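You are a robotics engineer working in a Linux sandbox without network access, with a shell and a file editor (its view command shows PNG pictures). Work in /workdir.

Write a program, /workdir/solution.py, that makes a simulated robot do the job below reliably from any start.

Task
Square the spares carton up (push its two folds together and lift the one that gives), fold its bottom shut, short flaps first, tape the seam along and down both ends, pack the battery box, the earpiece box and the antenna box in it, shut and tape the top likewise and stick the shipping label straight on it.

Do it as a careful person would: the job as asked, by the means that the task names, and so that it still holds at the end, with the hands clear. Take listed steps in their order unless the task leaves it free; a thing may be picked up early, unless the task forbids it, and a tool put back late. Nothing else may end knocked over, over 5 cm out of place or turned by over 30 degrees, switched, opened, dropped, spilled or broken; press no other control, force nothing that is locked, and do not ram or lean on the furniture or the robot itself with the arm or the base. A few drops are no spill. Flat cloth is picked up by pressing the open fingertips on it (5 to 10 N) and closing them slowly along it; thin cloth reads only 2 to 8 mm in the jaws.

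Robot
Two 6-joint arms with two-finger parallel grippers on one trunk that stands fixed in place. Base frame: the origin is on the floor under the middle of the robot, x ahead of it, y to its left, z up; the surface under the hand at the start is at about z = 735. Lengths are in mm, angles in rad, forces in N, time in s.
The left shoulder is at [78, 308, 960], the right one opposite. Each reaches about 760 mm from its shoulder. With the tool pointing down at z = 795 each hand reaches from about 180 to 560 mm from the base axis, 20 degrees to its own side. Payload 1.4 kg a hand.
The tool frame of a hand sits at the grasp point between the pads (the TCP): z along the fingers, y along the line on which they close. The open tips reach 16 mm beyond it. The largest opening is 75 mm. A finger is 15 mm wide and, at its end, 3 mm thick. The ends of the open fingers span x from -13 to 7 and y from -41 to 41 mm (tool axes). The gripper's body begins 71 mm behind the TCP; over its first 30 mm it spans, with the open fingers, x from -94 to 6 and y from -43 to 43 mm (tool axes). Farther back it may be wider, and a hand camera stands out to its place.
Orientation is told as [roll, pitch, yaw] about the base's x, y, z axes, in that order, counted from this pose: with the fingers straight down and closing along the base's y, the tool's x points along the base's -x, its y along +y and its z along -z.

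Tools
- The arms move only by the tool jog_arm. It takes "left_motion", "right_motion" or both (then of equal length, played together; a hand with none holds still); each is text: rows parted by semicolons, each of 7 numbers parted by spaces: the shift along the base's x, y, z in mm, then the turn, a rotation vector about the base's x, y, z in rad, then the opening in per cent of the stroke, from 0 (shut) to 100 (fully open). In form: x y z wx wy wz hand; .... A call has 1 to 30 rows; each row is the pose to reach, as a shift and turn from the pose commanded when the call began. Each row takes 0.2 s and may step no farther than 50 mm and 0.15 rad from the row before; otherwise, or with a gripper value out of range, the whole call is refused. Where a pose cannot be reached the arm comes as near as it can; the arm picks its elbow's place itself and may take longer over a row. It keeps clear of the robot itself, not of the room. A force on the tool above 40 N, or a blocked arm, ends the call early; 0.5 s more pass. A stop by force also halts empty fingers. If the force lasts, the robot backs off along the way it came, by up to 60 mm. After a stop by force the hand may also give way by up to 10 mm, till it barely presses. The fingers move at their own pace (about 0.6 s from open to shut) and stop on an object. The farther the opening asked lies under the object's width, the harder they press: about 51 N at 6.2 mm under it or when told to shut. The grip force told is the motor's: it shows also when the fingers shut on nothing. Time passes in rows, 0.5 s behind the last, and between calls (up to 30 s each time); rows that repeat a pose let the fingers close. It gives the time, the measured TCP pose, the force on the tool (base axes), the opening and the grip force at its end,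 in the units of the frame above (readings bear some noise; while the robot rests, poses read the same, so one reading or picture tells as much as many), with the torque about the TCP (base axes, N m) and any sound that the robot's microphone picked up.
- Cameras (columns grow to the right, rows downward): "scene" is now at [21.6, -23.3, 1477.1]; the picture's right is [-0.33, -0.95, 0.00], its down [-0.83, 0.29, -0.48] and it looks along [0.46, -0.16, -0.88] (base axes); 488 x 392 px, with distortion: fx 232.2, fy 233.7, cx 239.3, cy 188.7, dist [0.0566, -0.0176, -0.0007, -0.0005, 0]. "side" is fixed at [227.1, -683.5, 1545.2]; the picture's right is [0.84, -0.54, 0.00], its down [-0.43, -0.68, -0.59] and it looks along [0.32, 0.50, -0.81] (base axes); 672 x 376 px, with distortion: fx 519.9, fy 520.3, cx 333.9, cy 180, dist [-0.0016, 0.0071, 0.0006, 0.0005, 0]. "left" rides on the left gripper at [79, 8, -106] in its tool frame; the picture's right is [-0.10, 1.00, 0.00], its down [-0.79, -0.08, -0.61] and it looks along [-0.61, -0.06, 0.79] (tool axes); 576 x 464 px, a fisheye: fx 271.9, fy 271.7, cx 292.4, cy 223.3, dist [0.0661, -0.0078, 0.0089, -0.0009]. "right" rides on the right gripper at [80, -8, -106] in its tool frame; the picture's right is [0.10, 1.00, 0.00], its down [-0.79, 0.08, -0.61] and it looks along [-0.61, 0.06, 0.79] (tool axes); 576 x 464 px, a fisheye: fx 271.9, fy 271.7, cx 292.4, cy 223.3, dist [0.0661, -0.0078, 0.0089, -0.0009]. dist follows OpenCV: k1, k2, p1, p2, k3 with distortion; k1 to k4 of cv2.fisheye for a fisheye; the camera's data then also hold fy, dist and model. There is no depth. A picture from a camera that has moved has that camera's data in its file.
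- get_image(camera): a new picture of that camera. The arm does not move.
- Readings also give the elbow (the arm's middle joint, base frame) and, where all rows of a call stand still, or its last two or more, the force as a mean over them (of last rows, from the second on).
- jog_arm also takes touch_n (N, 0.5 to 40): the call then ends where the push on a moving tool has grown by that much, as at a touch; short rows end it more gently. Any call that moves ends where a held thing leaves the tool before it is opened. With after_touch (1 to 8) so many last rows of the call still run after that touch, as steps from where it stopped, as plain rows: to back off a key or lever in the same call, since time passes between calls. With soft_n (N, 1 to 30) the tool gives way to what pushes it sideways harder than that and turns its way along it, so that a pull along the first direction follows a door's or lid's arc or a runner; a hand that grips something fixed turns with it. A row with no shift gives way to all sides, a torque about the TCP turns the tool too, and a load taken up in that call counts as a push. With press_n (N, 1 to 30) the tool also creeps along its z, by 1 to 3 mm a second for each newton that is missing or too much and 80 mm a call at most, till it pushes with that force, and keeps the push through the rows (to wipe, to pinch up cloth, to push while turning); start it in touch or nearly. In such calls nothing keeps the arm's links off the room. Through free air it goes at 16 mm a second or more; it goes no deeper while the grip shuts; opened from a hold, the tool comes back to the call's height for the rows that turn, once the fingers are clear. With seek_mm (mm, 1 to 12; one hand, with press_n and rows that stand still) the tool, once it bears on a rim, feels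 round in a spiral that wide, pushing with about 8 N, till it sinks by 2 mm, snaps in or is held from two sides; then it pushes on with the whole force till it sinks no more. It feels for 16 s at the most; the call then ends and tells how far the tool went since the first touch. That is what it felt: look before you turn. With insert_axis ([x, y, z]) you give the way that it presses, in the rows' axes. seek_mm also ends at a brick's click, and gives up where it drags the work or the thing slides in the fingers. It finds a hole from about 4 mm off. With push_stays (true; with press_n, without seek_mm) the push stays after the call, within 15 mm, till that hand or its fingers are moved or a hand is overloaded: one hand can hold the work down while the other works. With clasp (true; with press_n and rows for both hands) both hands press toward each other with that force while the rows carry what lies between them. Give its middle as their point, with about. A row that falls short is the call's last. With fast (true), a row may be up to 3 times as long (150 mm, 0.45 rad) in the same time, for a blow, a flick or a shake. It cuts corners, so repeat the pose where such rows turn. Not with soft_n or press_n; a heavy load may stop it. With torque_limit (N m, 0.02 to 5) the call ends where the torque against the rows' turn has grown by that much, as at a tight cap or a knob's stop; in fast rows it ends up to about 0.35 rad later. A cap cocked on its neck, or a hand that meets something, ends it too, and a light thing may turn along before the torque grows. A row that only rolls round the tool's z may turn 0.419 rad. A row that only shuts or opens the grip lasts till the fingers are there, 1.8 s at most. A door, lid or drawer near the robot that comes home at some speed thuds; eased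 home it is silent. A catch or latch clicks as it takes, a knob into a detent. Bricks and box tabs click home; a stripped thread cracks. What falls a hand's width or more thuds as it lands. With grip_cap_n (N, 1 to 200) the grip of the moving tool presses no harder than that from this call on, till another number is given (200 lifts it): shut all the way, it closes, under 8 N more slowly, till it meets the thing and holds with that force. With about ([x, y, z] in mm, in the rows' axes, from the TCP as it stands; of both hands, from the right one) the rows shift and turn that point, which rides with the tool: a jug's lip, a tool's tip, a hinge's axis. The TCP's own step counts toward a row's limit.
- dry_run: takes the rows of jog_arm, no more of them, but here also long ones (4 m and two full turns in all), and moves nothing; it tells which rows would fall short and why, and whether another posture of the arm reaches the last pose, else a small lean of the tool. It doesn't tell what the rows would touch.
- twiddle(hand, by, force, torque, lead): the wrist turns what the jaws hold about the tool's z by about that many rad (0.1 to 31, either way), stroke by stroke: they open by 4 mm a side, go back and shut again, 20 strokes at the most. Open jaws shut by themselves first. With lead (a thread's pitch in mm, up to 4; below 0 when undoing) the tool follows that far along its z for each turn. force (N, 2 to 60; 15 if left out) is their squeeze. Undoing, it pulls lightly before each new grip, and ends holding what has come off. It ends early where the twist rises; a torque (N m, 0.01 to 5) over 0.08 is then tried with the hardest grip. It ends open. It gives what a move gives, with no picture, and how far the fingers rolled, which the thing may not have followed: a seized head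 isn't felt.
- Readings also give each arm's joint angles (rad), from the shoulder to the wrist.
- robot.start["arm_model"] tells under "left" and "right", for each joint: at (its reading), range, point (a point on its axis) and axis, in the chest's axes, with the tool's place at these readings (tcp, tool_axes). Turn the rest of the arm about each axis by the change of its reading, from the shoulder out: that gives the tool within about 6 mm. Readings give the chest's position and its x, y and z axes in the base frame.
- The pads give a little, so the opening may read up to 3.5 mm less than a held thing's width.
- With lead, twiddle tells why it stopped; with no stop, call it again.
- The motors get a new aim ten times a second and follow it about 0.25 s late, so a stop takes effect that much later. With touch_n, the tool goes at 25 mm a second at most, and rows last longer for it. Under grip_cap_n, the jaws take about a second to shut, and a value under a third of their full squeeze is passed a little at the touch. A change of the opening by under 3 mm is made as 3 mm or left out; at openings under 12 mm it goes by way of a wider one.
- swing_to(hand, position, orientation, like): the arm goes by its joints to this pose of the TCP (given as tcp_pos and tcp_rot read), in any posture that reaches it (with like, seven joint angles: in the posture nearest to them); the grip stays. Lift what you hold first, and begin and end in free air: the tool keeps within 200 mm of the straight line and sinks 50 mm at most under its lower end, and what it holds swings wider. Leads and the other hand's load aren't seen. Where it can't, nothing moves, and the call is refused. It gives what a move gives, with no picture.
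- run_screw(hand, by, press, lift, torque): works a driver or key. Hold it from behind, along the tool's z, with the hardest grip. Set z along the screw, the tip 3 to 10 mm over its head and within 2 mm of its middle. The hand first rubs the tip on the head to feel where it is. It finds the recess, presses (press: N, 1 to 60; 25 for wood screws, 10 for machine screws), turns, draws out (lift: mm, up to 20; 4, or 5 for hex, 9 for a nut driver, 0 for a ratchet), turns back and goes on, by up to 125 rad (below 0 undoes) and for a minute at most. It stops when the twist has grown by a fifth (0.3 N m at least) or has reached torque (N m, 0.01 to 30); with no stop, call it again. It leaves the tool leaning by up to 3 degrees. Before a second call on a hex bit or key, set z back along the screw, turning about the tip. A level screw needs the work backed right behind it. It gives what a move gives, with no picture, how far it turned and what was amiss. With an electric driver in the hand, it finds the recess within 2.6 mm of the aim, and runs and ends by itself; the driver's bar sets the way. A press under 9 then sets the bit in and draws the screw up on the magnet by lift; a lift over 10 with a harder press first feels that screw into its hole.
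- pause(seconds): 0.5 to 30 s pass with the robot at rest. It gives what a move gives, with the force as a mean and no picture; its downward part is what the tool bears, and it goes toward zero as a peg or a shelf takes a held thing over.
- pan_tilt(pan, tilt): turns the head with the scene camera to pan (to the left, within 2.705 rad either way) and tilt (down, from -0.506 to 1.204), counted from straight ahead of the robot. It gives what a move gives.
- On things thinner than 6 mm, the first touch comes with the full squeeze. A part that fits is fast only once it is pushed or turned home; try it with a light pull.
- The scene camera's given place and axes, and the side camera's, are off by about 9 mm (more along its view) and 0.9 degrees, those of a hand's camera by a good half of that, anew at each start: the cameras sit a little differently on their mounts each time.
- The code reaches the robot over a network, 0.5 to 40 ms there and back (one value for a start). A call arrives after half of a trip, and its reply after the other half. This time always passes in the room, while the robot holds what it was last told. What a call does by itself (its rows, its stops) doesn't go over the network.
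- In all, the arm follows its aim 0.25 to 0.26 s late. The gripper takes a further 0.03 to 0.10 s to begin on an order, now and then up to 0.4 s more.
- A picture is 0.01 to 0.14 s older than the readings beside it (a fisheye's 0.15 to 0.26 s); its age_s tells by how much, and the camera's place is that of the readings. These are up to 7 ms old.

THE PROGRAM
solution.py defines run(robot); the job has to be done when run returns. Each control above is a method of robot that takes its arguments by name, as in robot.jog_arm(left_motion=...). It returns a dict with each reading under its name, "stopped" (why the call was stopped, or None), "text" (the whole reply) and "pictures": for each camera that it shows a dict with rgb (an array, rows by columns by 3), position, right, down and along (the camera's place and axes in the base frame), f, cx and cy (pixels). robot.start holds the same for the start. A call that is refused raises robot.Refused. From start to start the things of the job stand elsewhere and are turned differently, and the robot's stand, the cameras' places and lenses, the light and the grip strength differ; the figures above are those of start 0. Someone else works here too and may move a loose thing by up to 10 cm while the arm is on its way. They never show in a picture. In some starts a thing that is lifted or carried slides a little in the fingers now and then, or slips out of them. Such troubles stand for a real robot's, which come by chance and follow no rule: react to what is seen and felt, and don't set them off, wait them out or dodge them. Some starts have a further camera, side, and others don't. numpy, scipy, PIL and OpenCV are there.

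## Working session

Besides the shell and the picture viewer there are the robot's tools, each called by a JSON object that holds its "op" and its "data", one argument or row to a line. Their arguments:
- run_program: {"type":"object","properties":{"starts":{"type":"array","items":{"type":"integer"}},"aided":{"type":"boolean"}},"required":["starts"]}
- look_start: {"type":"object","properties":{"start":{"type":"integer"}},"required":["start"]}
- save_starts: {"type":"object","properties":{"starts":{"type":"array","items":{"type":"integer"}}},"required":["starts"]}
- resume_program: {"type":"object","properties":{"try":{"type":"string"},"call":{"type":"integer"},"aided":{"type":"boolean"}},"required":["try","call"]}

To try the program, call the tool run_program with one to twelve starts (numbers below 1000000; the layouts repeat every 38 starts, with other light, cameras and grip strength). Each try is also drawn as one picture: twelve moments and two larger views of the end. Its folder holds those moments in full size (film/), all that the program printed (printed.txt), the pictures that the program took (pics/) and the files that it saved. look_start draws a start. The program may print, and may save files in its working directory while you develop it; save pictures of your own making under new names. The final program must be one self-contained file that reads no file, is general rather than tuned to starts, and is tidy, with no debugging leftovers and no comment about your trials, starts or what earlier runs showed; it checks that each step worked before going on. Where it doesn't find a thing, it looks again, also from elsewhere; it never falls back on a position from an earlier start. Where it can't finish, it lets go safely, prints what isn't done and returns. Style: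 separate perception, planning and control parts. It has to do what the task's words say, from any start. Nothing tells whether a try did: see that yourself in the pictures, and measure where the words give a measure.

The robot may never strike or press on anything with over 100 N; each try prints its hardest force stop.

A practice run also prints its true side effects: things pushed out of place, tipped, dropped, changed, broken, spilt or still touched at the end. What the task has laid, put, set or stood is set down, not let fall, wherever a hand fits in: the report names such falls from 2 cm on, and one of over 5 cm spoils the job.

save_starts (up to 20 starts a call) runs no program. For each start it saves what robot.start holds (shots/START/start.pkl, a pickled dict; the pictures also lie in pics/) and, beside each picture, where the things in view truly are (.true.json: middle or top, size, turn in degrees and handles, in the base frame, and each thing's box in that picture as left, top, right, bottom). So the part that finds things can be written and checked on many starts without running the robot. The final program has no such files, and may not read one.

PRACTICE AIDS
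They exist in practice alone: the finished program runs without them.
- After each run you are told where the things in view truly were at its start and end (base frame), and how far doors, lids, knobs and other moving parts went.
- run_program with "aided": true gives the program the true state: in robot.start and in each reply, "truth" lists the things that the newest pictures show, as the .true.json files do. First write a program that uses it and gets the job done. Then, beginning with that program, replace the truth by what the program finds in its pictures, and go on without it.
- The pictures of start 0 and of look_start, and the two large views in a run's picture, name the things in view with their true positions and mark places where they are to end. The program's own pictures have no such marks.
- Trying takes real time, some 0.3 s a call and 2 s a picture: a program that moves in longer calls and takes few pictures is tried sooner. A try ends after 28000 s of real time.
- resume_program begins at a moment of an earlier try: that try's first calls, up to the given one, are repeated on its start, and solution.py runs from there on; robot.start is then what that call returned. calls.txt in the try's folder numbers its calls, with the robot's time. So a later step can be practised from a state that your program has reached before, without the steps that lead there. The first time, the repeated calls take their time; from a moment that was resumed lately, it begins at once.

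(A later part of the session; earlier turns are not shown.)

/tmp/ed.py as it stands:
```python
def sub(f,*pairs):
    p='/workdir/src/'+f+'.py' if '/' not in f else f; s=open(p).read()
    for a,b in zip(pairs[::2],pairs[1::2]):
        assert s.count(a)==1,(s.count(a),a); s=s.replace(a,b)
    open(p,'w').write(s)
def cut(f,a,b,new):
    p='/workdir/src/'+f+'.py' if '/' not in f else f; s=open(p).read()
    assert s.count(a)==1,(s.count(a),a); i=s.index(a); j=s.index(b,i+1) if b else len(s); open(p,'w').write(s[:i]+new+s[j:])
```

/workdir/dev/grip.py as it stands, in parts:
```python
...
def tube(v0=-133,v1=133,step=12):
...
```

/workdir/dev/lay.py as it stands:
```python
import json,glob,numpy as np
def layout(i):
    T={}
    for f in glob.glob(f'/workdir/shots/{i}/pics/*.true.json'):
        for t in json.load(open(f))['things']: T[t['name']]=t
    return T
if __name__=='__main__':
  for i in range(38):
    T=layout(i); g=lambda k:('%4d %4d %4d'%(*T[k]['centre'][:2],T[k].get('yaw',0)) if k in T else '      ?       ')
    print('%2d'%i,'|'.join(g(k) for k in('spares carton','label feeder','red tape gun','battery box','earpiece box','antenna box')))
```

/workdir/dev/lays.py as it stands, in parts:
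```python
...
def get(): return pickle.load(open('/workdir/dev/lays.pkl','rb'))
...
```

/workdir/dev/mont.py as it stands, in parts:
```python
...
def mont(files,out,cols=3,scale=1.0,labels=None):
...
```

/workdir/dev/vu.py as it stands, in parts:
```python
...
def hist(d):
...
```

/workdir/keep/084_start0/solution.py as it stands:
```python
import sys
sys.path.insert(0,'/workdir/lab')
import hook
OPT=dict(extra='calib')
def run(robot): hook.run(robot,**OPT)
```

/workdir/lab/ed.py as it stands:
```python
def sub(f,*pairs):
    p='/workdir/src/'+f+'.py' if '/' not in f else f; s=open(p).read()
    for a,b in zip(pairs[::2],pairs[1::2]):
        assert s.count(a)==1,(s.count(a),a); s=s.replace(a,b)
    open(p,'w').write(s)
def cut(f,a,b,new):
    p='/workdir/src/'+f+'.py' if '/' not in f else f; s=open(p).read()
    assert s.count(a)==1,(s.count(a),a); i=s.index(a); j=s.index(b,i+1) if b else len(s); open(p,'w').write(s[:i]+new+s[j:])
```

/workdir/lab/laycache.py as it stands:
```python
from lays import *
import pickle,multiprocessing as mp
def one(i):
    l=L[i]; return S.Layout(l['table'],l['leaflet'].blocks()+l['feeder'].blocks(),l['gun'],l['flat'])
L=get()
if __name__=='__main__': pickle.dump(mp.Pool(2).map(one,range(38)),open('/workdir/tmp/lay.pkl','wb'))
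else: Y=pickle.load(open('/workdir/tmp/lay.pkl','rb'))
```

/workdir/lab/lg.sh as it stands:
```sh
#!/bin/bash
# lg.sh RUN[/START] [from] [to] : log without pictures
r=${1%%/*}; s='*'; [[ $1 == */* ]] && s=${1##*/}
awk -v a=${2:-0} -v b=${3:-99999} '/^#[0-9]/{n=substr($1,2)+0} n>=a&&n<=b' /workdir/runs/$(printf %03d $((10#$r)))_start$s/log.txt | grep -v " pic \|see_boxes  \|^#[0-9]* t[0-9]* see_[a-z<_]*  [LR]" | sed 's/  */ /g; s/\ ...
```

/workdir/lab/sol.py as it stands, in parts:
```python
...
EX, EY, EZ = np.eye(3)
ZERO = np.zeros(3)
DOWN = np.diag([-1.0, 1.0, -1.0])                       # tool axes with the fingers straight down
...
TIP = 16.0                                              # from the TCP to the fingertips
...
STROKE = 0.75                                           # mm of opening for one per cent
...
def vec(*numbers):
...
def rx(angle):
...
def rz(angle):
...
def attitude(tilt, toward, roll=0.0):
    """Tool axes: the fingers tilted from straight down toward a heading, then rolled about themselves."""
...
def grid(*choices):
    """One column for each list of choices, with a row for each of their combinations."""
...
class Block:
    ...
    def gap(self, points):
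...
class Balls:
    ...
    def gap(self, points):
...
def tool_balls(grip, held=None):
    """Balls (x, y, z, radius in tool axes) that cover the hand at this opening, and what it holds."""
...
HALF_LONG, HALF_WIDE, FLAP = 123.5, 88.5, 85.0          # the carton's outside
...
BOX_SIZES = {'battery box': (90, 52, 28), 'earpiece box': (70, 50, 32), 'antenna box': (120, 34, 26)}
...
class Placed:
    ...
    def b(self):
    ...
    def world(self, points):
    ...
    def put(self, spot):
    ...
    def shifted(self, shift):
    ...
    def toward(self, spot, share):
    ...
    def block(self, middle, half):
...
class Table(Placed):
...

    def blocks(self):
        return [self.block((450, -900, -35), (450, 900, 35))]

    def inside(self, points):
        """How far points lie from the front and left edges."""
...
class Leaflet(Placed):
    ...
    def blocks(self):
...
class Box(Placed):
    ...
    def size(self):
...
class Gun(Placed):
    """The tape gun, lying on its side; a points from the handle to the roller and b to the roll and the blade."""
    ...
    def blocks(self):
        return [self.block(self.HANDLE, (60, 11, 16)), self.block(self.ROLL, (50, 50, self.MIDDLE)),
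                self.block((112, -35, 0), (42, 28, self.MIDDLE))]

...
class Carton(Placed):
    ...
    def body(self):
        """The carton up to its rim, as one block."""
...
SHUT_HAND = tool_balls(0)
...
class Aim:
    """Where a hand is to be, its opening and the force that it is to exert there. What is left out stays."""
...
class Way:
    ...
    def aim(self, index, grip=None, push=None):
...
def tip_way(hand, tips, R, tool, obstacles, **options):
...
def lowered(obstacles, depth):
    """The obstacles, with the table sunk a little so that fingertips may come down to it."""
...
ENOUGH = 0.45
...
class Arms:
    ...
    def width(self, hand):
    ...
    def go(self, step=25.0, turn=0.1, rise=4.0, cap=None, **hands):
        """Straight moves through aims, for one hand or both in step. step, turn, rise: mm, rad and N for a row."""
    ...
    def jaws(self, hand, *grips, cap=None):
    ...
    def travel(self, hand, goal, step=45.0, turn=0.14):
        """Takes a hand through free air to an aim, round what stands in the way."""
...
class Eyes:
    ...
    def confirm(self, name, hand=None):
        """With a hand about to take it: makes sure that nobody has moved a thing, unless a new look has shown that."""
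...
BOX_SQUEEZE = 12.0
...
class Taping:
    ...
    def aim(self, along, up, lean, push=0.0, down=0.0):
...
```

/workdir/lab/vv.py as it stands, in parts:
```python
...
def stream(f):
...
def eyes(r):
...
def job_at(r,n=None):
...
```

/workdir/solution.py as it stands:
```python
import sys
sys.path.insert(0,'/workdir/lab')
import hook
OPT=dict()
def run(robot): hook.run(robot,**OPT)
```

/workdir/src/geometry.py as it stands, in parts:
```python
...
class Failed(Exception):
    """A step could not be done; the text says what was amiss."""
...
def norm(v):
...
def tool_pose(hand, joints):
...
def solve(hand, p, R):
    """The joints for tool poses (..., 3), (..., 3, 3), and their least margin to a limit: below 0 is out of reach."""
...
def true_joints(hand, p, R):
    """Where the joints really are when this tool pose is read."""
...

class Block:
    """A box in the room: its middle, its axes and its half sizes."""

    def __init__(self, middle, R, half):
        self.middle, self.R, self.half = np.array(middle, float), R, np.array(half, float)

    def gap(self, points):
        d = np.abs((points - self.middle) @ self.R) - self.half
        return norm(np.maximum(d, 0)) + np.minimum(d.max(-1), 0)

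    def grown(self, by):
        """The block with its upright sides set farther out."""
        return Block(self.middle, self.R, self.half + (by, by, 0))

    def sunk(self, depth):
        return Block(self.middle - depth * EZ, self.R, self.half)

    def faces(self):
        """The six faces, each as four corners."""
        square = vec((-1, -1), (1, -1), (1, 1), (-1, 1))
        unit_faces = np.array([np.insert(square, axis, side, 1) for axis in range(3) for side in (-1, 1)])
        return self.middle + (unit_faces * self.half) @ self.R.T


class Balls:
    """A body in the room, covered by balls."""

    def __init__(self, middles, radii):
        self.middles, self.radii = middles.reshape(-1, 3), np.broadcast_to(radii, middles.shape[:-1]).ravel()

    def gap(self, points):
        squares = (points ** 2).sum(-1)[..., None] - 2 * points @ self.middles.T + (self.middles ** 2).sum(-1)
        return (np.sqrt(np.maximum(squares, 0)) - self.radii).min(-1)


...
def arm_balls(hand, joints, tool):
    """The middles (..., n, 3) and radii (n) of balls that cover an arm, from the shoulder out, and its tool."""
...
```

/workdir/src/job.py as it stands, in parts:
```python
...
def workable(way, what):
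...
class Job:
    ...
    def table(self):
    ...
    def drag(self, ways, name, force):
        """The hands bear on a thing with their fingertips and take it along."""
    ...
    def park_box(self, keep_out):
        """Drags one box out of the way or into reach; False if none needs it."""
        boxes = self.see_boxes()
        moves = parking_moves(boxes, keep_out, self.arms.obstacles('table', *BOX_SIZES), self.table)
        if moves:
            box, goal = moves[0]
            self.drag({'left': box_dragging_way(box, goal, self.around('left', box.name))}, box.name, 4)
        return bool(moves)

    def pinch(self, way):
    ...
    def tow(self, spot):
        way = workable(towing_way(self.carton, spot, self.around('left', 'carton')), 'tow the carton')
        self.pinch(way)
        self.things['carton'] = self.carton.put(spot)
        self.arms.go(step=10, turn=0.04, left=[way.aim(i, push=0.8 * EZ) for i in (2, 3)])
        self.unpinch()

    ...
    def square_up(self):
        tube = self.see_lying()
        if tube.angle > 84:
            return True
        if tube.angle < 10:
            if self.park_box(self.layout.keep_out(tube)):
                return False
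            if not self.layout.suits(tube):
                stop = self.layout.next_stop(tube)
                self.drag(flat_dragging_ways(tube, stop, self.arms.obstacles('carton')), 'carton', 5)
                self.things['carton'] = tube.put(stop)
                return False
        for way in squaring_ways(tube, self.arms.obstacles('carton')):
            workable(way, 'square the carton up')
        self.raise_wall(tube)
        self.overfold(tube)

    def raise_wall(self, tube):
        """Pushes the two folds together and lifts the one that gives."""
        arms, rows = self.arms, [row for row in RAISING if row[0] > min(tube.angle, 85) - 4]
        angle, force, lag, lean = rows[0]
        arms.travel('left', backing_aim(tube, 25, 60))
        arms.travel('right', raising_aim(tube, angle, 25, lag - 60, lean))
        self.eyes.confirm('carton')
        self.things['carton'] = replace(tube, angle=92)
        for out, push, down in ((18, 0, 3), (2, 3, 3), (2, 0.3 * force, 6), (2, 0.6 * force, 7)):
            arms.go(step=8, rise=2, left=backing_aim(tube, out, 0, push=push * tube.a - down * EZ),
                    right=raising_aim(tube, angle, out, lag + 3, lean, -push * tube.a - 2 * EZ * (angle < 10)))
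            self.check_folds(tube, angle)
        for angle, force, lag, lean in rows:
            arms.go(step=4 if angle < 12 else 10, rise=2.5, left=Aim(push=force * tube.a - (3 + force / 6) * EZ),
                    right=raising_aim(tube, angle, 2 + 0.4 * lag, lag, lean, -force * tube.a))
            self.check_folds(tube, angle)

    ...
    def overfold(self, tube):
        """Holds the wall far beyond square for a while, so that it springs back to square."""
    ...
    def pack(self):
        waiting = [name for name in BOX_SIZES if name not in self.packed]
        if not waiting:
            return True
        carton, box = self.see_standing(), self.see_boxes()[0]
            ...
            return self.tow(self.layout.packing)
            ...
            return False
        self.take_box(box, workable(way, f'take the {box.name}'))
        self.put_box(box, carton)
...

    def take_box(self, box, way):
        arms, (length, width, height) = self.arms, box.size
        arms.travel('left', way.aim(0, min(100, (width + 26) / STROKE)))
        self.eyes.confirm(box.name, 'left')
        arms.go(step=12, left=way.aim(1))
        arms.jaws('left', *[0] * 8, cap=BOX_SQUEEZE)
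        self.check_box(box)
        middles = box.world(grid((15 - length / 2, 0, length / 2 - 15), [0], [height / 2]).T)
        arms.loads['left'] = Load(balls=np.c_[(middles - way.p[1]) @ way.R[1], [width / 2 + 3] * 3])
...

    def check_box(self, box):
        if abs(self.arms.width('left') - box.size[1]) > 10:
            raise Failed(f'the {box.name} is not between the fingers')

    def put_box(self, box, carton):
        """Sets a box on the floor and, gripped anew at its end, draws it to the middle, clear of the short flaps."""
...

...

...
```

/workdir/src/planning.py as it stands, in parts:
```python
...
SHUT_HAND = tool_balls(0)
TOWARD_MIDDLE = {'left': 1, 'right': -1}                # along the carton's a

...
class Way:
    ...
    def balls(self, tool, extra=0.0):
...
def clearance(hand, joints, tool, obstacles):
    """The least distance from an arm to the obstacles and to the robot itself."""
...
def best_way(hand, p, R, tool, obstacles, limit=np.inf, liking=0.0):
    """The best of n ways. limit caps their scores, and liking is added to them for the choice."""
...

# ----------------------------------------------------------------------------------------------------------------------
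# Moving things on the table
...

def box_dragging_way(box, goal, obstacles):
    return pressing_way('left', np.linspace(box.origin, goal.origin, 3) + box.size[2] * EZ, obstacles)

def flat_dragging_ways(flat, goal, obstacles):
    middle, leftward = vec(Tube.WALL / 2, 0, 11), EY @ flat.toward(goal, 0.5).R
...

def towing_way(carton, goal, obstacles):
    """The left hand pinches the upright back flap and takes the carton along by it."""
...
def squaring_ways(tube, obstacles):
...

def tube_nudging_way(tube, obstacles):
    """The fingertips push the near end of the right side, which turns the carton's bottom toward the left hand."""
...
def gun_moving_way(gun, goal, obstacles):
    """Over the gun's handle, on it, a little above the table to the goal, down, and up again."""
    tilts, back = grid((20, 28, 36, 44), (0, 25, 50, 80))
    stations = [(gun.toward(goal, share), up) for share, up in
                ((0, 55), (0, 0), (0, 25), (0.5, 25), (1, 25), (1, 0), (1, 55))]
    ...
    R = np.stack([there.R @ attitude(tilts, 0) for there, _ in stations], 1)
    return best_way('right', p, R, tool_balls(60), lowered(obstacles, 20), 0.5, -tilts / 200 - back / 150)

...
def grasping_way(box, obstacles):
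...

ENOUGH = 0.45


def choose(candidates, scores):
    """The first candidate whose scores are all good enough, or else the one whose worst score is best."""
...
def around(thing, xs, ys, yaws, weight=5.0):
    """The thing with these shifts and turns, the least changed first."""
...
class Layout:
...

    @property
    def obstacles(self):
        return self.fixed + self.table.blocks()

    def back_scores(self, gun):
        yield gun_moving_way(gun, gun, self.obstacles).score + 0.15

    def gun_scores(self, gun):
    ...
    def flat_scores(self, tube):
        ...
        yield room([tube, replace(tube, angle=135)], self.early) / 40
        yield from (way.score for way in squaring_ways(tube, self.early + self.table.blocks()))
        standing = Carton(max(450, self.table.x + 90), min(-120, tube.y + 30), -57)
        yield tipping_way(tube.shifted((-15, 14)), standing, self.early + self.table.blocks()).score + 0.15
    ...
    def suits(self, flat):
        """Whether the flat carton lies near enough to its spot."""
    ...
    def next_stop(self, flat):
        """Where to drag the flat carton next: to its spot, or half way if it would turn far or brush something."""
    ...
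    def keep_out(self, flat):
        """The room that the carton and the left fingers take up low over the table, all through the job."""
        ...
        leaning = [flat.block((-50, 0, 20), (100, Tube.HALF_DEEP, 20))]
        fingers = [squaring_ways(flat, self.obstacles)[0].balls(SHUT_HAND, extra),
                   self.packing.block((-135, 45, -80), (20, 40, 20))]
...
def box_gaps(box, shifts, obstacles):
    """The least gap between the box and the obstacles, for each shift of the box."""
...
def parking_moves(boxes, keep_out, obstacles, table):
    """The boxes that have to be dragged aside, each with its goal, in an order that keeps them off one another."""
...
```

```bash
cd /workdir && export OMP_NUM_THREADS=1 PYTHONPATH=$PYTHONPATH:lab:tmp && cat > lab/drags.py <<'E'
"""drags.py RUN: box drags: tip on box before/after, depth under top"""
from vv import *
for d in sum((sorted(glob.glob('/workdir/runs/%03d_*'%int(a))) for a in sys.argv[1:]),[]):
  run='%d/%s'%(int(d.split('/')[-1][:3]),d.split('start')[1]); job_at(run); L=[]
  for n,name,kw,r,who in stream(d+'/hist.pkl'):
    if who=='drag<park_box':
      if name=='jog_arm':
        h='left'; R=Rotation.from_euler('xyz',r[h+'_tcp_rot']).as_matrix()@DOWN; p,R=tool_pose(h,true_joints(h,vec(*r[h+'_tcp_pos']),R)); L.append((n,p+16*R[:,2],R,{t['name']:t for t in r['truth']}))
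    elif L:
      if len(L)>3:
        B=[t for k,t in L[0][3].items() if k in BOX_SIZES]; b=min(B,key=lambda t:norm(t['centre']-L[0][1])); k=b['name']; o=[]
        for n,p,R,T in L[1:]:
          if k in T and p[2]<785: t=T[k]; l=(p-t['centre'])@rz(t['yaw']); o.append('%d,%d,%d%s'%(l[0],l[1],p[2]-735-BOX_SIZES[k][2],'T%d'%t['tilt'] if t['tilt']>4 else ''))
        print(run,L[0][0],k[:3],'n',-L[0][2][2,:2].round(1),'dir',((L[-1][1]-L[0][1])@rz(b['yaw']))[:2].astype(int),*o)
      L=[]
E
python3 lab/drags.py 94 95
```

```text
94/0 82 ear n [0.5 0. ] dir [-63 -77] -1,-2,2 6,-2,-3 6,-5,-6
94/0 93 bat n [0.5 0. ] dir [ 48 116] 0,2,2 -4,6,-4 -1,15,-5
94/18 90 ear n [0.  0.6] dir [-175   83] 1,2,4 -1,0,-1 0,11,-7
94/18 101 ear n [0.6 0. ] dir [ 8 13] 1,1,3 -3,-1,-3 -3,-1,-3
94/18 112 ant n [0.3 0. ] dir [ 27 -59] -1,-2,3 5,2,-6 7,2,-5
94/2 82 ant n [0.6 0. ] dir [ -91 -189] 0,-4,4 1,-10,-4 -85,-222,-24
94/2 93 ant n [ 0.5 -0.5] dir [ -93 -192] 1,-3,2 4,-9,-4 -78,-226,-27
94/2 104 ant n [ 0.5 -0.5] dir [ -91 -191] 1,-3,2 3,-9,-5 -78,-227,-27
94/2 115 ant n [ 0.5 -0.5] dir [ -92 -191] 0,-2,3 2,-8,-5 -78,-226,-28
94/2 126 ant n [ 0.5 -0.5] dir [ -94 -191] 3,-1,4 5,-7,-5 -77,-226,-28
94/2 137 ant n [ 0.5 -0.5] dir [ -78 -203] 3,-1,4 5,-7,-5 -65,-235,-29
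94/2 148 ant n [ 0.5 -0.5] dir [ -80 -198] 2,-3,3 3,-10,-4 -65,-234,-28
94/2 159 ant n [ 0.5 -0.5] dir [-102 -204] 0,-2,3 3,-7,-5 -86,-237,-28
94/2 170 ant n [ 0.5 -0.5] dir [ -78 -200] 0,-1,5 2,-10,-5 -65,-235,-29
94/2 181 ant n [ 0.5 -0.4] dir [ -83 -201] 3,-1,3 5,-7,-5 -65,-234,-29
94/2 192 ant n [ 0.5 -0.4] dir [ -81 -199] 3,-1,3 4,-8,-5 -65,-235,-30
94/2 203 ant n [ 0.5 -0.5] dir [ -86 -212] 0,-3,2 2,-9,-5 -73,-248,-29
94/2 214 ant n [ 0.5 -0.5] dir [ -90 -210] 4,-3,2 4,-9,-5 -71,-247,-29
94/2 225 ant n [ 0.5 -0.4] dir [ -90 -212] 2,-2,2 3,-7,-4 -73,-246,-28
94/2 236 ant n [ 0.5 -0.5] dir [ -86 -213] 2,-1,4 5,-7,-5 -73,-248,-29
94/2 247 ant n [ 0.5 -0.5] dir [ -89 -213] 2,-3,4 4,-9,-4 -74,-247,-28
94/2 258 ant n [ 0.5 -0.5] dir [ -90 -211] 3,-1,4 4,-7,-5 -74,-247,-29
94/2 269 ant n [ 0.5 -0.4] dir [ -91 -212] 2,-3,3 6,-9,-4 -72,-246,-30
94/27 82 bat n [ 0.3 -0. ] dir [118 -92] -2,0,1 0,-5,-4 2,-8,-2
94/27 93 ear n [0.3 0. ] dir [-29   1] 2,3,3 -5,5,-6 -7,5,-6
94/3 82 ant n [ 0.3 -0. ] dir [ 26 -33] -4,-4,4 4,-4,-5 5,-7,-6
94/3 93 bat n [ 0.  -0.6] dir [-26  91] 4,-2,2 0,0,-4 0,4,-5
94/3 104 ant n [ 0.3 -0. ] dir [46  8] -4,0,3 2,0,-5 5,1,-6
94/3 117 ear n [0.  0.6] dir [ 88 -29] -3,0,2 -1,-1,-4 1,-2,-6
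94/6 82 bat n [ 0.3 -0. ] dir [  5 -73] -1,0,1 3,-1,-2 4,-5,-2
95/0 82 ear n [0.2 0.3] dir [-82 -71] 0,-2,2 11,-1,-8 -16,-27,-8 -57,-62,-9
95/0 94 ear n [0.2 0.3] dir [-61 -43] 0,-2,3 13,-1,-8 -4,-16,-8 -33,-37,-9
95/0 106 ear n [0.2 0.3] dir [-31 -31] 0,-2,3 11,-1,-9 -1,-14,-8 -16,-28,-9
95/0 118 ant n [ 0.3 -0. ] dir [-40 -67] 0,0,1 -3,-11,-7 -25,-59,-13 -44,-90,-11
95/0 130 ant n [ 0.3 -0. ] dir [-38 -64] -1,0,1 -3,-11,-6 -25,-60,-12 -44,-91,-10
95/0 142 ant n [ 0.3 -0. ] dir [-24 -60] -1,0,2 -3,-11,-6 -20,-59,-13 -32,-87,-11
95/0 154 ear n [0.2 0.3] dir [-20 -24] 0,-2,3 12,0,-9 11,-3,-9 1,-16,-9
95/0 166 ant n [ 0.3 -0. ] dir [-32 -45] 0,0,1 -3,-10,-6 -20,-48,-12 -36,-70,-13
95/0 178 ant n [ 0.3 -0. ] dir [-32 -47] -1,0,1 -3,-10,-6 -21,-48,-12 -35,-69,-12
95/0 190 bat n [ 0.3 -0.2] dir [  0 152] 1,1,3 -5,7,-7 -6,13,-7 -8,16,-8
95/0 202 ant n [-0.2 -0.3] dir [-21 -27] -1,3,1 0,-6,-8 -2,-7,-8 -1,-7,-8
95/18 91 bat n [0.3 0.6] dir [ 55 243] 1,0,2 -2,2,-4 -7,35,-5 -49,142,-23
95/18 105 bat n [ 0.3 -0.4] dir [-38 115] 1,1,3 -4,0,-5 -29,35,-6 -67,86,-19
95/18 117 bat n [ 0.3 -0.4] dir [-48  89] 1,1,2 -4,-1,-5 -21,25,-5 -23,26,-4
95/18 129 ant n [ 0.3 -0. ] dir [-16 -27] -1,0,2 5,3,-6 3,0,-6 -5,-11,-6
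95/18 141 ear n [0.  0.6] dir [-173   63] 1,0,2 0,-1,0 0,7,-3 -58,16,-10
95/18 153 ear n [ 0.3 -0.4] dir [-70  30] 1,1,3 -1,-2,-3 -11,4,-4 -29,8,-5T13
95/18 180 ant n [0.3 0. ] dir [ -8 -13] -2,-2,3 5,2,-7 5,0,-6 4,0,-5
95/18 238 ear n [0.3 0.6] dir [-6 21] -6,-7,2 -10,-10,-5 -12,-9,-4 -13,-10,-4
95/18 265 ear n [0.3 0.6] dir [-11 -27] 0,2,3 -2,0,-3 -1,2,-4 -1,4,-5
95/2 82 ant n [0.3 0.4] dir [ -39 -124] 0,-4,5 1,-10,-4 -38,-101,-31T90
95/2 95 ant n [0.2 0.4] dir [ -41 -105] 0,-2,4T90 -1,-3,2T90Traceback (most recent call last):
  File "/workdir/lab/drags.py", line 11, in <module>
    B=[t for k,t in L[0][3].items() if k in BOX_SIZES]; b=min(B,key=lambda t:norm(t['centre']-L[0][1])); k=b['name']; o=[]
                                                          ~~~^^^^^^^^^^^^^^^^^^^^^^^^^^^^^^^^^^^^^^^^^^
ValueError: min() iterable argument is empty
```

```bash
cd /workdir && export OMP_NUM_THREADS=1 PYTHONPATH=$PYTHONPATH:lab:tmp && python3 lab/build.py && cat > tmp/a.py <<'E'
from lays import *
from sol import *
L=get(); out=[]
for i in range(38):
    l=L[i]; o=[]
    for k in BOX_SIZES:
        b=l[k]; obs=sum((l[x].blocks() for x in ['table','leaflet','feeder',*BOX_SIZES] if x!=k),[]); r=[]
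        for side in ([0],(-12,0,12),(-20,-10,0,10,20),(-30,-20,-10,0,10,20,30)):
            al,pitch,lean,off,roll=grid((-1,0,1),range(-50,51,10),side,(-15,0,15) if len(side)>1 else [0],(0,180))
            R=b.R@rz(off)@rx(lean)@attitude(pitch,0,roll)
            tips=b.world(np.c_[al*(b.size[0]/2-20),0*al,0*al+13])[:,None]+vec(50,0)[:,None]*EZ
            r.append(tip_way('left',tips,R[:,None],tool_balls(min(100,(b.size[1]+26)/.75)),lowered(obs,14)).score)
        if r[0]<0.15: o.append('%s(%d,%d,%d) %s'%(k[:3],b.x,b.y,b.yaw,' '.join('%.2f'%x for x in r)))
    if o: print(i,*o)
print([ (round(l['table'].x),round(l['table'].y)) for l in (L[i] for i in range(38))])
E
python3 tmp/a.py
```

```text
2645 lines; 21 longTraceback (most recent call last):
  File "/workdir/tmp/a.py", line 7, in <module>
    b=l[k]; obs=sum((l[x].blocks() for x in ['table','leaflet','feeder',*BOX_SIZES] if x!=k),[]); r=[]
      ~^^^
KeyError: 'battery box'
```

```bash
cd /workdir && export OMP_NUM_THREADS=1 PYTHONPATH=$PYTHONPATH:lab:tmp && cat lab/lays.py; sed -i "s/    l=L\[i\]; o=\[\]/    l=L[i]; o=[]; l.update({b.name:b for b in l['boxes']})/" tmp/a.py; python3 tmp/a.py
```

```text
"""full layouts of the 38 starts, as far as known"""
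import sys; sys.path.insert(0,'/workdir/lab')
from vv import *
from lay import layout
class U(pickle.Unpickler):
    def find_class(s,m,n): return getattr(S,n) if m in('things','planning','geometry') else super().find_class(m,n)
def get():
    L=U(open('/workdir/dev/lays.pkl','rb')).load()
    for i in L: L[i]['known']=any('red tape gun' in layout(j) for j in (i,i+38))
    for d in sorted(glob.glob('/workdir/runs/0[89]*_start*')+glob.glob('/workdir/runs/1*_start*')):
        i=int(d.split('start')[1])%38
        if os.path.exists(d+'/eye.pkl'):
            for e in stream(d+'/eye.pkl'):
                if e['n']>40: break
                if e['who'].startswith('see_box') and 'survey' not in e['who'] and 'gun' in e['things'] and e['n']<19:
                    t=e['things']; L[i].update(gun=t['gun'],flat=t['carton'],table=t['table'],known=True,**({'leaflet':t['leaflet']} if 'leaflet' in t else {})); break
    return L
2 ant(530,-31,-146) -0.13 0.79 0.82 0.82
31 ear(577,54,-124) -1.05 0.71 0.74 0.74
33 ear(551,-76,65) -1.87 0.49 0.51 0.51
[(302, 219), (303, 270), (301, 218), (404, 219), (250, 370), (250, 270), (300, 220), (300, 270), (250, 220), (250, 320), (300, 270), (300, 220), (250, 220), (300, 220), (253, 317), (250, 370), (250, 320), (250, 270), (353, 168), (200, 270), (300, 270), (250, 220), (250, 220), (200, 320), (250, 220), (250, 220), (300, 220), (203, 217), (250, 320), (300, 320), (250, 270), (400, 270), (300, 320), (300, 170), (300, 220), (250, 320), (250, 270), (200, 320)]
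```

```bash
cd /workdir && export OMP_NUM_THREADS=1 PYTHONPATH=$PYTHONPATH:lab:tmp && cat > tmp/e.py <<'E'
from ed import *
cut('planning',"def box_dragging_way(","def flat_dragging_ways","")
cut('planning',"def towing_way(","# ------",'''def moving_poses(thing, goal, points, R, hover, lift=0):
    """For n holds on a thing (in its own axes): over it, on it, lifted, half way, at the goal, down, and over it."""
    stations = [(thing.toward(goal, share), up) for share, up in
                ((0, hover), (0, 0), (0, lift), (0.5, lift), (1, lift), (1, 0), (1, hover))]
    return (np.stack([there.world(points) + up * EZ for there, up in stations], 1),
            np.stack([there.R @ R for there, _ in stations], 1))


def sliding_way(box, goal, obstacles):
    """The left hand takes a box by its sides and slides it to the goal, or as far toward it as one hold allows."""
    along, tilt, lean, turn, roll = grid((-0.25, 0, 0.25), range(-50, 51, 10), (-10, 0, 10), (-14, 0, 14), (0, 180))
    R = rz(turn) @ rx(lean) @ attitude(tilt, 0, roll)
    points = np.outer(along, box.size[0] * EX) + 12 * EZ - TIP * R[..., 2]
    liking = -np.abs([along / 5, tilt / 1000, lean / 60, turn / 120]).sum(0)
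    for share in (1, 0.7, 0.4):
        way = best_way('left', *moving_poses(box, box.toward(goal, share), points, R, 50), tool_balls(box.opening),
                       lowered(obstacles, 14), 0.5, liking)
        if way.score > 0.1:
            break
    return way


def towing_way(carton, goal, obstacles):
    """The left hand pinches the upright back flap and takes the carton along by it."""
    along, across, up, tilt = grid(range(-100, -39, 15), [HALF_WIDE - 2], [66], (45, 55, 65))
    return best_way('left', *moving_poses(carton, goal, np.c_[along, across, up], attitude(tilt, 0), 45),
                    tool_balls(60), obstacles, liking=-np.abs(along + 70) / 60 - np.abs(tilt - 55) / 30)


''')
cut('planning',"""    stations = [(gun.toward(goal, share), up)""","    return best_way('right', p, R, tool_balls(60), lowered(obstacles, 20), 0.5",
"    p, R = moving_poses(gun, goal, Gun.GRIP - np.outer(back, EX), attitude(tilts, 0), 55, 25)\n")
sub('planning','''    """Over the gun's handle, on it, a little above the table to the goal, down, and up again."""''','''    """The right hand takes the gun by its handle and carries it low over the table."""''')
sub('things',"""    def blocks(self):
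        return [self.block((0, 0, self.floor""","""    @property
    def opening(self):
        \"\"\"How far the fingers open to take it.\"\"\"
        return min(100, (self.size[1] + 26) / STROKE)

    def blocks(self):
        return [self.block((0, 0, self.floor""")
sub('job',"push=0.8 * EZ) for i in (2, 3)])","push=0.8 * EZ) for i in (3, 4)])",
"""            self.drag({'left': box_dragging_way(box, goal, self.around('left', box.name))}, box.name, 4)
        return bool(moves)
""","""            self.slide_box(*moves[0])
        return bool(moves)

    def slide_box(self, box, goal):
        way = sliding_way(box, goal, self.around('left', box.name))
        self.grip_box(box, way)
        self.things[box.name] = goal
        self.arms.go(step=12, left=[way.aim(3), way.aim(4)])
        self.arms.go(step=15, cap=200, left=[Aim(grip=box.opening - 12)] * 3 + [way.aim(-1)])

    def grip_box(self, box, way):
        self.arms.travel('left', workable(way, f'take the {box.name}').aim(0, box.opening))
        self.eyes.confirm(box.name, 'left')
        self.arms.go(step=12, left=way.aim(1))
        self.arms.jaws('left', *[0] * 8, cap=BOX_SQUEEZE)
        self.check_box(box)

    def check_box(self, box):
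        if abs(self.arms.width('left') - box.size[1]) > 10:
            raise Failed(f'the {box.name} is not between the fingers')
""","            box, goal = moves[0]\n","",'"""Drags one box','"""Slides one box',
"self.take_box(box, workable(way, f'take the {box.name}'))","self.take_box(box, way)",
"""        arms.travel('left', way.aim(0, min(100, (width + 26) / STROKE)))
        self.eyes.confirm(box.name, 'left')
        arms.go(step=12, left=way.aim(1))
        arms.jaws('left', *[0] * 8, cap=BOX_SQUEEZE)
        self.check_box(box)
""","        self.grip_box(box, way)\n",
"""    def check_box(self, box):
        if abs(self.arms.width('left') - box.size[1]) > 10:
            raise Failed(f'the {box.name} is not between the fingers')

    def put_box""","    def put_box")
E
python3 tmp/e.py; python3 lab/build.py; (time python3 lab/laycache.py) 2>&1 | grep real;  W=130 lab/lg.sh 95/2 126 148; W=130 lab/lg.sh 95/27 112 134
```

```text
2671 lines; 21 long
real	0m26.306s
#126 t163 drag L[554 104 810] F[5 -1 -2] 
== 2 square the carton up @126 t163 cpu20 real182
 SEE carton 469 -232 -98.4 <-0.0 | true 469 -236 -99.0 <2.0
 SEE battery box 539 92 121.8 | true 542 90 -58.0
 SEE earpiece box 374 136 96.3 | true 375 135 -84.0
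 SEE antenna box 491 179 41.0 | true 493 179 -139.0
#132 t172 drag L[458 -154 794] F[4 -4 0] 
#133 t174 drag R[447 -474 797] F[-4 2 1] 
#135 t176 drag L[459 -154 760] F[-1 1 2] R[450 -474 764] F[2 -1 0] 
#136 t177 drag L[457 -153 756] F[1 -1 4] R[449 -475 763] F[1 -1 5] 
#137 t178 drag L[448 -146 754] F[5 -4 3] R[444 -467 764] F[3 -4 4] | 464 -230 -98.0 <2.0
#138 t179 drag L[438 -139 754] F[2 -2 4] R[442 -461 764] F[-2 0 4] | 456 -224 -97.0 <2.0
#139 t180 drag L[429 -131 754] F[3 -2 3] R[438 -454 764] F[2 -2 5] | 449 -217 -96.0 <2.0
#140 t181 drag L[419 -123 754] F[2 1 5] R[434 -446 764] F[2 -2 6] | 442 -210 -95.0 <2.0
#141 t182 drag L[422 -123 788] F[1 0 -2] R[429 -445 794] F[0 1 -2] 
== 2 square the carton up @141 t182 cpu22 real204
 SEE carton 442 -208 -94.2 <-0.4 | true 442 -210 -95.0 <2.0
 SEE battery box 539 92 121.4 | true 542 90 -58.0
 SEE earpiece box 374 136 96.2 | true 375 135 -84.0
 SEE antenna box 491 179 41.6 | true 493 179 -139.0
!! Trouble: the right arm has no room to square the carton up.
== 2 square the carton up @147 t188 cpu24 real212
 SEE carton 442 -208 -94.3 <-0.3 | true 442 -210 -95.0 <2.0
#112 t126 drag L[289 144 814] F[-1 0 -1] 
== 2 square the carton up @112 t126 cpu17 real153
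 SEE carton 401 -194 -89.4 <0.0 | true 400 -195 -90.0 <2.0
 SEE battery box 271 24 31.9 | true 269 25 -147.0
 SEE earpiece box 461 157 7.6 | true 459 158 6.0
 SEE antenna box 289 138 141.3 | true 287 140 -39.0
#118 t134 drag L[394 -135 800] F[-3 4 0] 
#119 t136 drag R[406 -428 802] F[-2 -1 2] 
#121 t138 drag L[394 -134 770] F[-2 1 1] R[406 -429 768] F[-2 0 1] 
#122 t139 drag L[392 -133 766] F[0 1 4] R[405 -429 767] F[0 0 6] 
#123 t140 drag L[398 -137 764] F[-6 6 5] R[408 -436 768] F[-4 4 6] | 404 -199 -90.0 <2.0
#124 t140 drag L[405 -147 764] F[-3 2 2] R[415 -446 769] F[0 1 4] | 412 -209 -90.0 <2.0
#125 t141 drag L[407 -152 764] F[-6 8 4] R[417 -450 768] F[-1 2 7] | 415 -212 -91.0 <2.0
#126 t142 drag L[415 -162 765] F[-3 3 4] R[424 -460 768] F[-3 2 6] | 423 -222 -91.0 <2.0
#127 t143 drag L[412 -159 797] F[0 -1 0] R[419 -455 796] F[0 0 -2] 
== 2 square the carton up @127 t143 cpu19 real172
 SEE carton 424 -221 -90.3 <0.1 | true 423 -222 -91.0 <2.0
 SEE battery box 271 24 31.7 | true 269 25 -147.0
 SEE earpiece box 461 157 7.6 | true 459 158 6.0
 SEE antenna box 289 139 141.2 | true 287 140 -39.0
!! Trouble: the left arm has no room to square the carton up.
== 2 square the carton up @133 t149 cpu21 real181
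 SEE carton 424 -221 -90.3 <0.2 | true 423 -222 -91.0 <2.0
```

```bash
cd /workdir && export OMP_NUM_THREADS=1 PYTHONPATH=$PYTHONPATH:lab:tmp && cat > tmp/a.py <<'E'
from vv import *
names=['u1','u2','u3','elb','f0','f1','f2','f3','wrist','motor','h200','h150','h92a','h92b','cam','cam2']+['fi']*8
def why(w,things,tool=SHUT_HAND):
    q,m=solve(w.hand,w.p,w.R); M,r=arm_balls(w.hand,q,tool); o=[]
    for k,t in things.items():
        g=np.min([b.gap(M)-r for b in t.blocks()],0); i,j=np.unravel_index(g.argmin(),g.shape)
        if g.min()<25: o.append('%s %d %s@%d'%(k,g.min(),names[j],i))
    print(w.hand,round(w.score,2),m.round(2),clearance(w.hand,q,tool,[]).round(),*o)
if __name__=='__main__':
  for run in('95/2','95/27'):
    j=job_at(run); print(j.carton,j.layout.flat,j.things['gun'],j.layout.aside,j.layout.suits(j.carton),np.round(list(j.layout.flat_scores(j.layout.flat)),2),sep='\n')
    for w in squaring_ways(j.carton,j.arms.obstacles('carton')): why(w,j.things)
E
cp tmp/a.py lab/why.py; python3 tmp/a.py | sed 's/np.float64//g; s/\(\.[0-9]\)[0-9]*)/\1)/g'
```

```text
Tube(x=441.99186709689945, y=-207.6586187567585, yaw=-94.28375446240281, angle=-0.2)
Tube(x=435, y=-201.87791106086286, yaw=-95, angle=2.0)
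Gun(x=434.62735323106637, y=-626.1533726313187, yaw=33.2)
Gun(x=430.89681043367506, y=-631.8779110608629, yaw=33)
True
[0.9 1.1 0.7 0.5 0.7]
left 0.56 [0.5 0.5 0.8] [174. 174. 169.] table -2 fi@2 carton 0 fi@2 battery box 13 h92a@2
right -0.02 [0.6 0.8 0.7 0.7 1. ] [179. 178. 153. 150. 142.] table 0 fi@1 carton 13 fi@1 gun 0 fi@1
Tube(x=423.60248171117934, y=-221.0389404073136, yaw=-90.33030028311961, angle=0.1)
Tube(x=420, y=-222.74262361956346, yaw=-90, angle=2.0)
Gun(x=375.2763248048525, y=-649.5808014226592, yaw=37.8)
Gun(x=373.2226733159205, y=-652.7426236195635, yaw=37)
True
[2.8 0.4 0.3 0.7 0.4]
left -0.03 [0.8 0.9 0.9] [142. 142. 136.] table -2 fi@2 feeder 0 h92a@1 carton 0 fi@2
right 0.63 [0.7 0.8 0.7 0.7 1. ] [193. 192. 160. 143. 128.] table 0 fi@1 carton 12 fi@1 gun 14 fi@1
```

```bash
cd /workdir && export OMP_NUM_THREADS=1 PYTHONPATH=$PYTHONPATH:lab:tmp && grep -n "blocks()" src/perception.py; cat > tmp/e.py <<'E'
from ed import *
sub('geometry',"class Balls:",'''class Disc:
    """A round thing that lies flat."""

    def __init__(self, middle, radius, half_height):
        self.middle, self.half = middle, vec(radius, half_height)

    def gap(self, points):
        off = points - self.middle
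        return beyond(np.stack([norm(off[..., :2]), off[..., 2]], -1), self.half)


class Balls:''',"""        d = np.abs((points - self.middle) @ self.R) - self.half
        return norm(np.maximum(d, 0)) + np.minimum(d.max(-1), 0)
""","        return beyond((points - self.middle) @ self.R, self.half)\n",
"class Block:",'''def beyond(points, half):
    """How far points lie outside a box with these half sizes round the origin; below 0 is inside."""
    excess = np.abs(points) - half
    return norm(np.maximum(excess, 0)) + np.minimum(excess.max(-1), 0)


class Block:''')
sub('things',"self.block(self.ROLL, (50, 50, self.MIDDLE))","Disc(self.world(self.ROLL), 55, self.MIDDLE)")
sub('planning',"def tube_nudging_way(",'''def squaring_line(tube, obstacles):
    """The tube, shifted so that its middle line lies where the hands have room to push, and the score of that."""
    def score(line):
        return min(ENOUGH, *(way.score for way in squaring_ways(line, obstacles)))

    line = max((tube.shifted(across * tube.b) for across in (0, -10, 10, -20)), key=score)
    return line, score(line)


def tube_nudging_way(''',
"        yield from (way.score for way in squaring_ways(tube, self.early + self.table.blocks()))\n","        yield squaring_line(tube, self.early + self.table.blocks())[1]\n",
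"ENOUGH = 0.45\n\n\n","\n","TOWARD_MIDDLE = {","ENOUGH = 0.45                                           # a way with this score needs no bettering\nTOWARD_MIDDLE = {",
"[squaring_ways(flat, self.obstacles)[0].balls(SHUT_HAND, extra),","[squaring_ways(squaring_line(flat, self.early)[0], [])[0].balls(SHUT_HAND, extra),")
sub('job',"""        for way in squaring_ways(tube, self.arms.obstacles('carton')):
            workable(way, 'square the carton up')
        self.raise_wall(tube)
        self.overfold(tube)
""","""        line, score = squaring_line(tube, self.arms.obstacles('carton'))
        if score < -0.15:
            raise Failed('the hands have no room to square the carton up')
        self.raise_wall(line)
        self.overfold(line)
""","self.things['carton'] = replace(tube, angle=92)","self.things['carton'] = replace(self.carton, angle=92)")
E
python3 tmp/e.py; python3 lab/build.py; python3 lab/laycache.py; cat > lab/parksim.py <<'E'
from laycache import *
def sim(i):
    l,y=L[i],Y[i]; rnd=np.random.default_rng(i); T={k:l[k] for k in('table','leaflet','feeder')}; T['gun']=y.aside; T['carton']=l['flat']; T.update({b.name:b for b in l['boxes']}); o=[]
    obs=lambda *w:[b for k,t in T.items() if k not in w for b in t.blocks()]
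    for turn in range(12):
        mv=parking_moves([T[k] for k in BOX_SIZES],y.keep_out(T['carton']),obs('table',*BOX_SIZES),T['table'])
        if mv:
            b,g=mv[0]; w=sliding_way(b,g,obs(b.name)); sh=norm(w.p[4]-w.p[1])/norm(g.xy-b.xy); T[b.name]=b.toward(g,sh).shifted(rnd.normal(0,3,2))
            gap=box_gaps(b,np.linspace(0.15,1,12)[:,None]*(g.origin-b.origin),obs('table',b.name)).min()
            o.append('%s%d%s%s%s'%(b.name[0],norm(g.xy-b.xy),'*%.1f'%sh if sh<.99 else '','(%.2f)'%w.score if w.score<.2 else '','g%d'%gap if gap<3 else ''))
        elif not y.suits(T['carton']): T['carton']=T['carton'].put(y.next_stop(T['carton'])).shifted(rnd.normal(0,5,2)); o.append('F')
        else: break
    s=squaring_line(T['carton'],obs('carton'))[1]; T['carton']=y.packing
    g=[grasping_way(T[k],obs(*list(BOX_SIZES)[:j+1])).score for j,k in enumerate(BOX_SIZES)]
    ko=min(box_gaps(T[k],ZERO,y.keep_out(y.flat)[:17]) for k in BOX_SIZES)
    return '%d:%s%s%s%s;'%(i,' '.join(o),' SQ%.2f'%s if s<.25 else '',' GR%.2f'%min(g) if min(g)<.15 else '',' KO%d'%ko if ko<10 else '')
if __name__=='__main__': print(*mp.Pool(2).map(sim,[int(a) for a in sys.argv[1:]] or range(38)))
E
python3 lab/parksim.py
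```

```text
279:    (block,), told = flat.blocks(), Seeming(flat.faces(), camera.position)
446:        block, = thing.blocks()
2696 lines; 21 long
0:e106 a42 b150 F; 1:b75 e61 F; 2:a197 b167; 3:e75 b180*0.4(-0.02)g-4 a42 b106*0.4(-0.01)g-4 b75*0.4(-0.03)g-4 b30*0.4(-0.01) F GR-0.29; 4:e33 F SQ0.20; 5:b30 e171 F; 6:b84 a91 e114 F; 7:e80 b180 F; 8:b33 a33 e100 F; 9:e114 F; 10:e61 a75 b80 F; 11:a60 b162 F; 12:b142g2 e30 a54 F; 13:b63 a75 e128 F; 14:e60 b60 F; 15:b91 F F; 16:e33 b106 F; 17:a61 e108 F; 18:a54 b234g0 e100 F GR-0.32; 19:b54 a94 e105 F; 20:b33 e30 a30 F; 21:e76 a165 F; 22:b106 F; 23:b33 e152 a30 F; 24:b54 e180*0.4(-0.01) e106*0.4(-0.00) e76 F; 25:a109 e152 F; 26:a33 e192 b120 F; 27:e33 a42 b142 F GR-0.57; 28:e167 F; 29:b75 e105; 30:e108 F; 31:e189g0 a120; 32:b63 a15 e60 F; 33:a108 e208*0.4(-0.00) e128 F; 34:e154 a76 b109 F; 35:a54 F; 36:b61 e134 F; 37:F;
```

```bash
cd /workdir && export OMP_NUM_THREADS=1 PYTHONPATH=$PYTHONPATH:lab:tmp && cat > lab/top.py <<'E'
from laycache import *
def top(i,T=None,moved=()):
    l,y=L[i],Y[i]; im=np.full((400,400,3),255,np.uint8); t=l['table']
    px=lambda p:np.stack([(t.y+40-p[...,1])*0.62,400-(p[...,0]-t.x+80)*0.62],-1).astype(np.int32)
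    def poly(b,c,fill=False):
        if isinstance(b,Balls):
            for m,r in zip(b.middles,b.radii):
                d=max(m[2]-767,0)
                if d<r: cv2.circle(im,tuple(px(m).tolist()),int(.62*(r*r-d*d)**.5),c,-1)
        elif hasattr(b,'faces'):
            h=cv2.convexHull(px(b.faces().reshape(-1,3))); cv2.fillPoly(im,[h],c) if fill else cv2.polylines(im,[h],True,c)
    for b in y.keep_out(l['flat']): poly(b,(215,215,215),True)
    for b in t.blocks()+l['feeder'].blocks()+l['flat'].blocks()+[l['leaflet']]: poly(b,(0,0,0))
    poly(y.packing.body(),(0,80,160)); col=dict(zip(BOX_SIZES,((255,0,0),(0,170,0),(0,190,230))))
    for b in l['boxes']: poly(b,col[b.name])
    for b in moved: poly(b,col[b.name],True)
    return im
if __name__=='__main__': I=[int(a) for a in sys.argv[1:]]; mont([top(i) for i in I],'/tmp/v.png',3,1,[str(i) for i in I])
E
python3 lab/top.py 3 24 33 18 27 31
```

```text
(no output)
```

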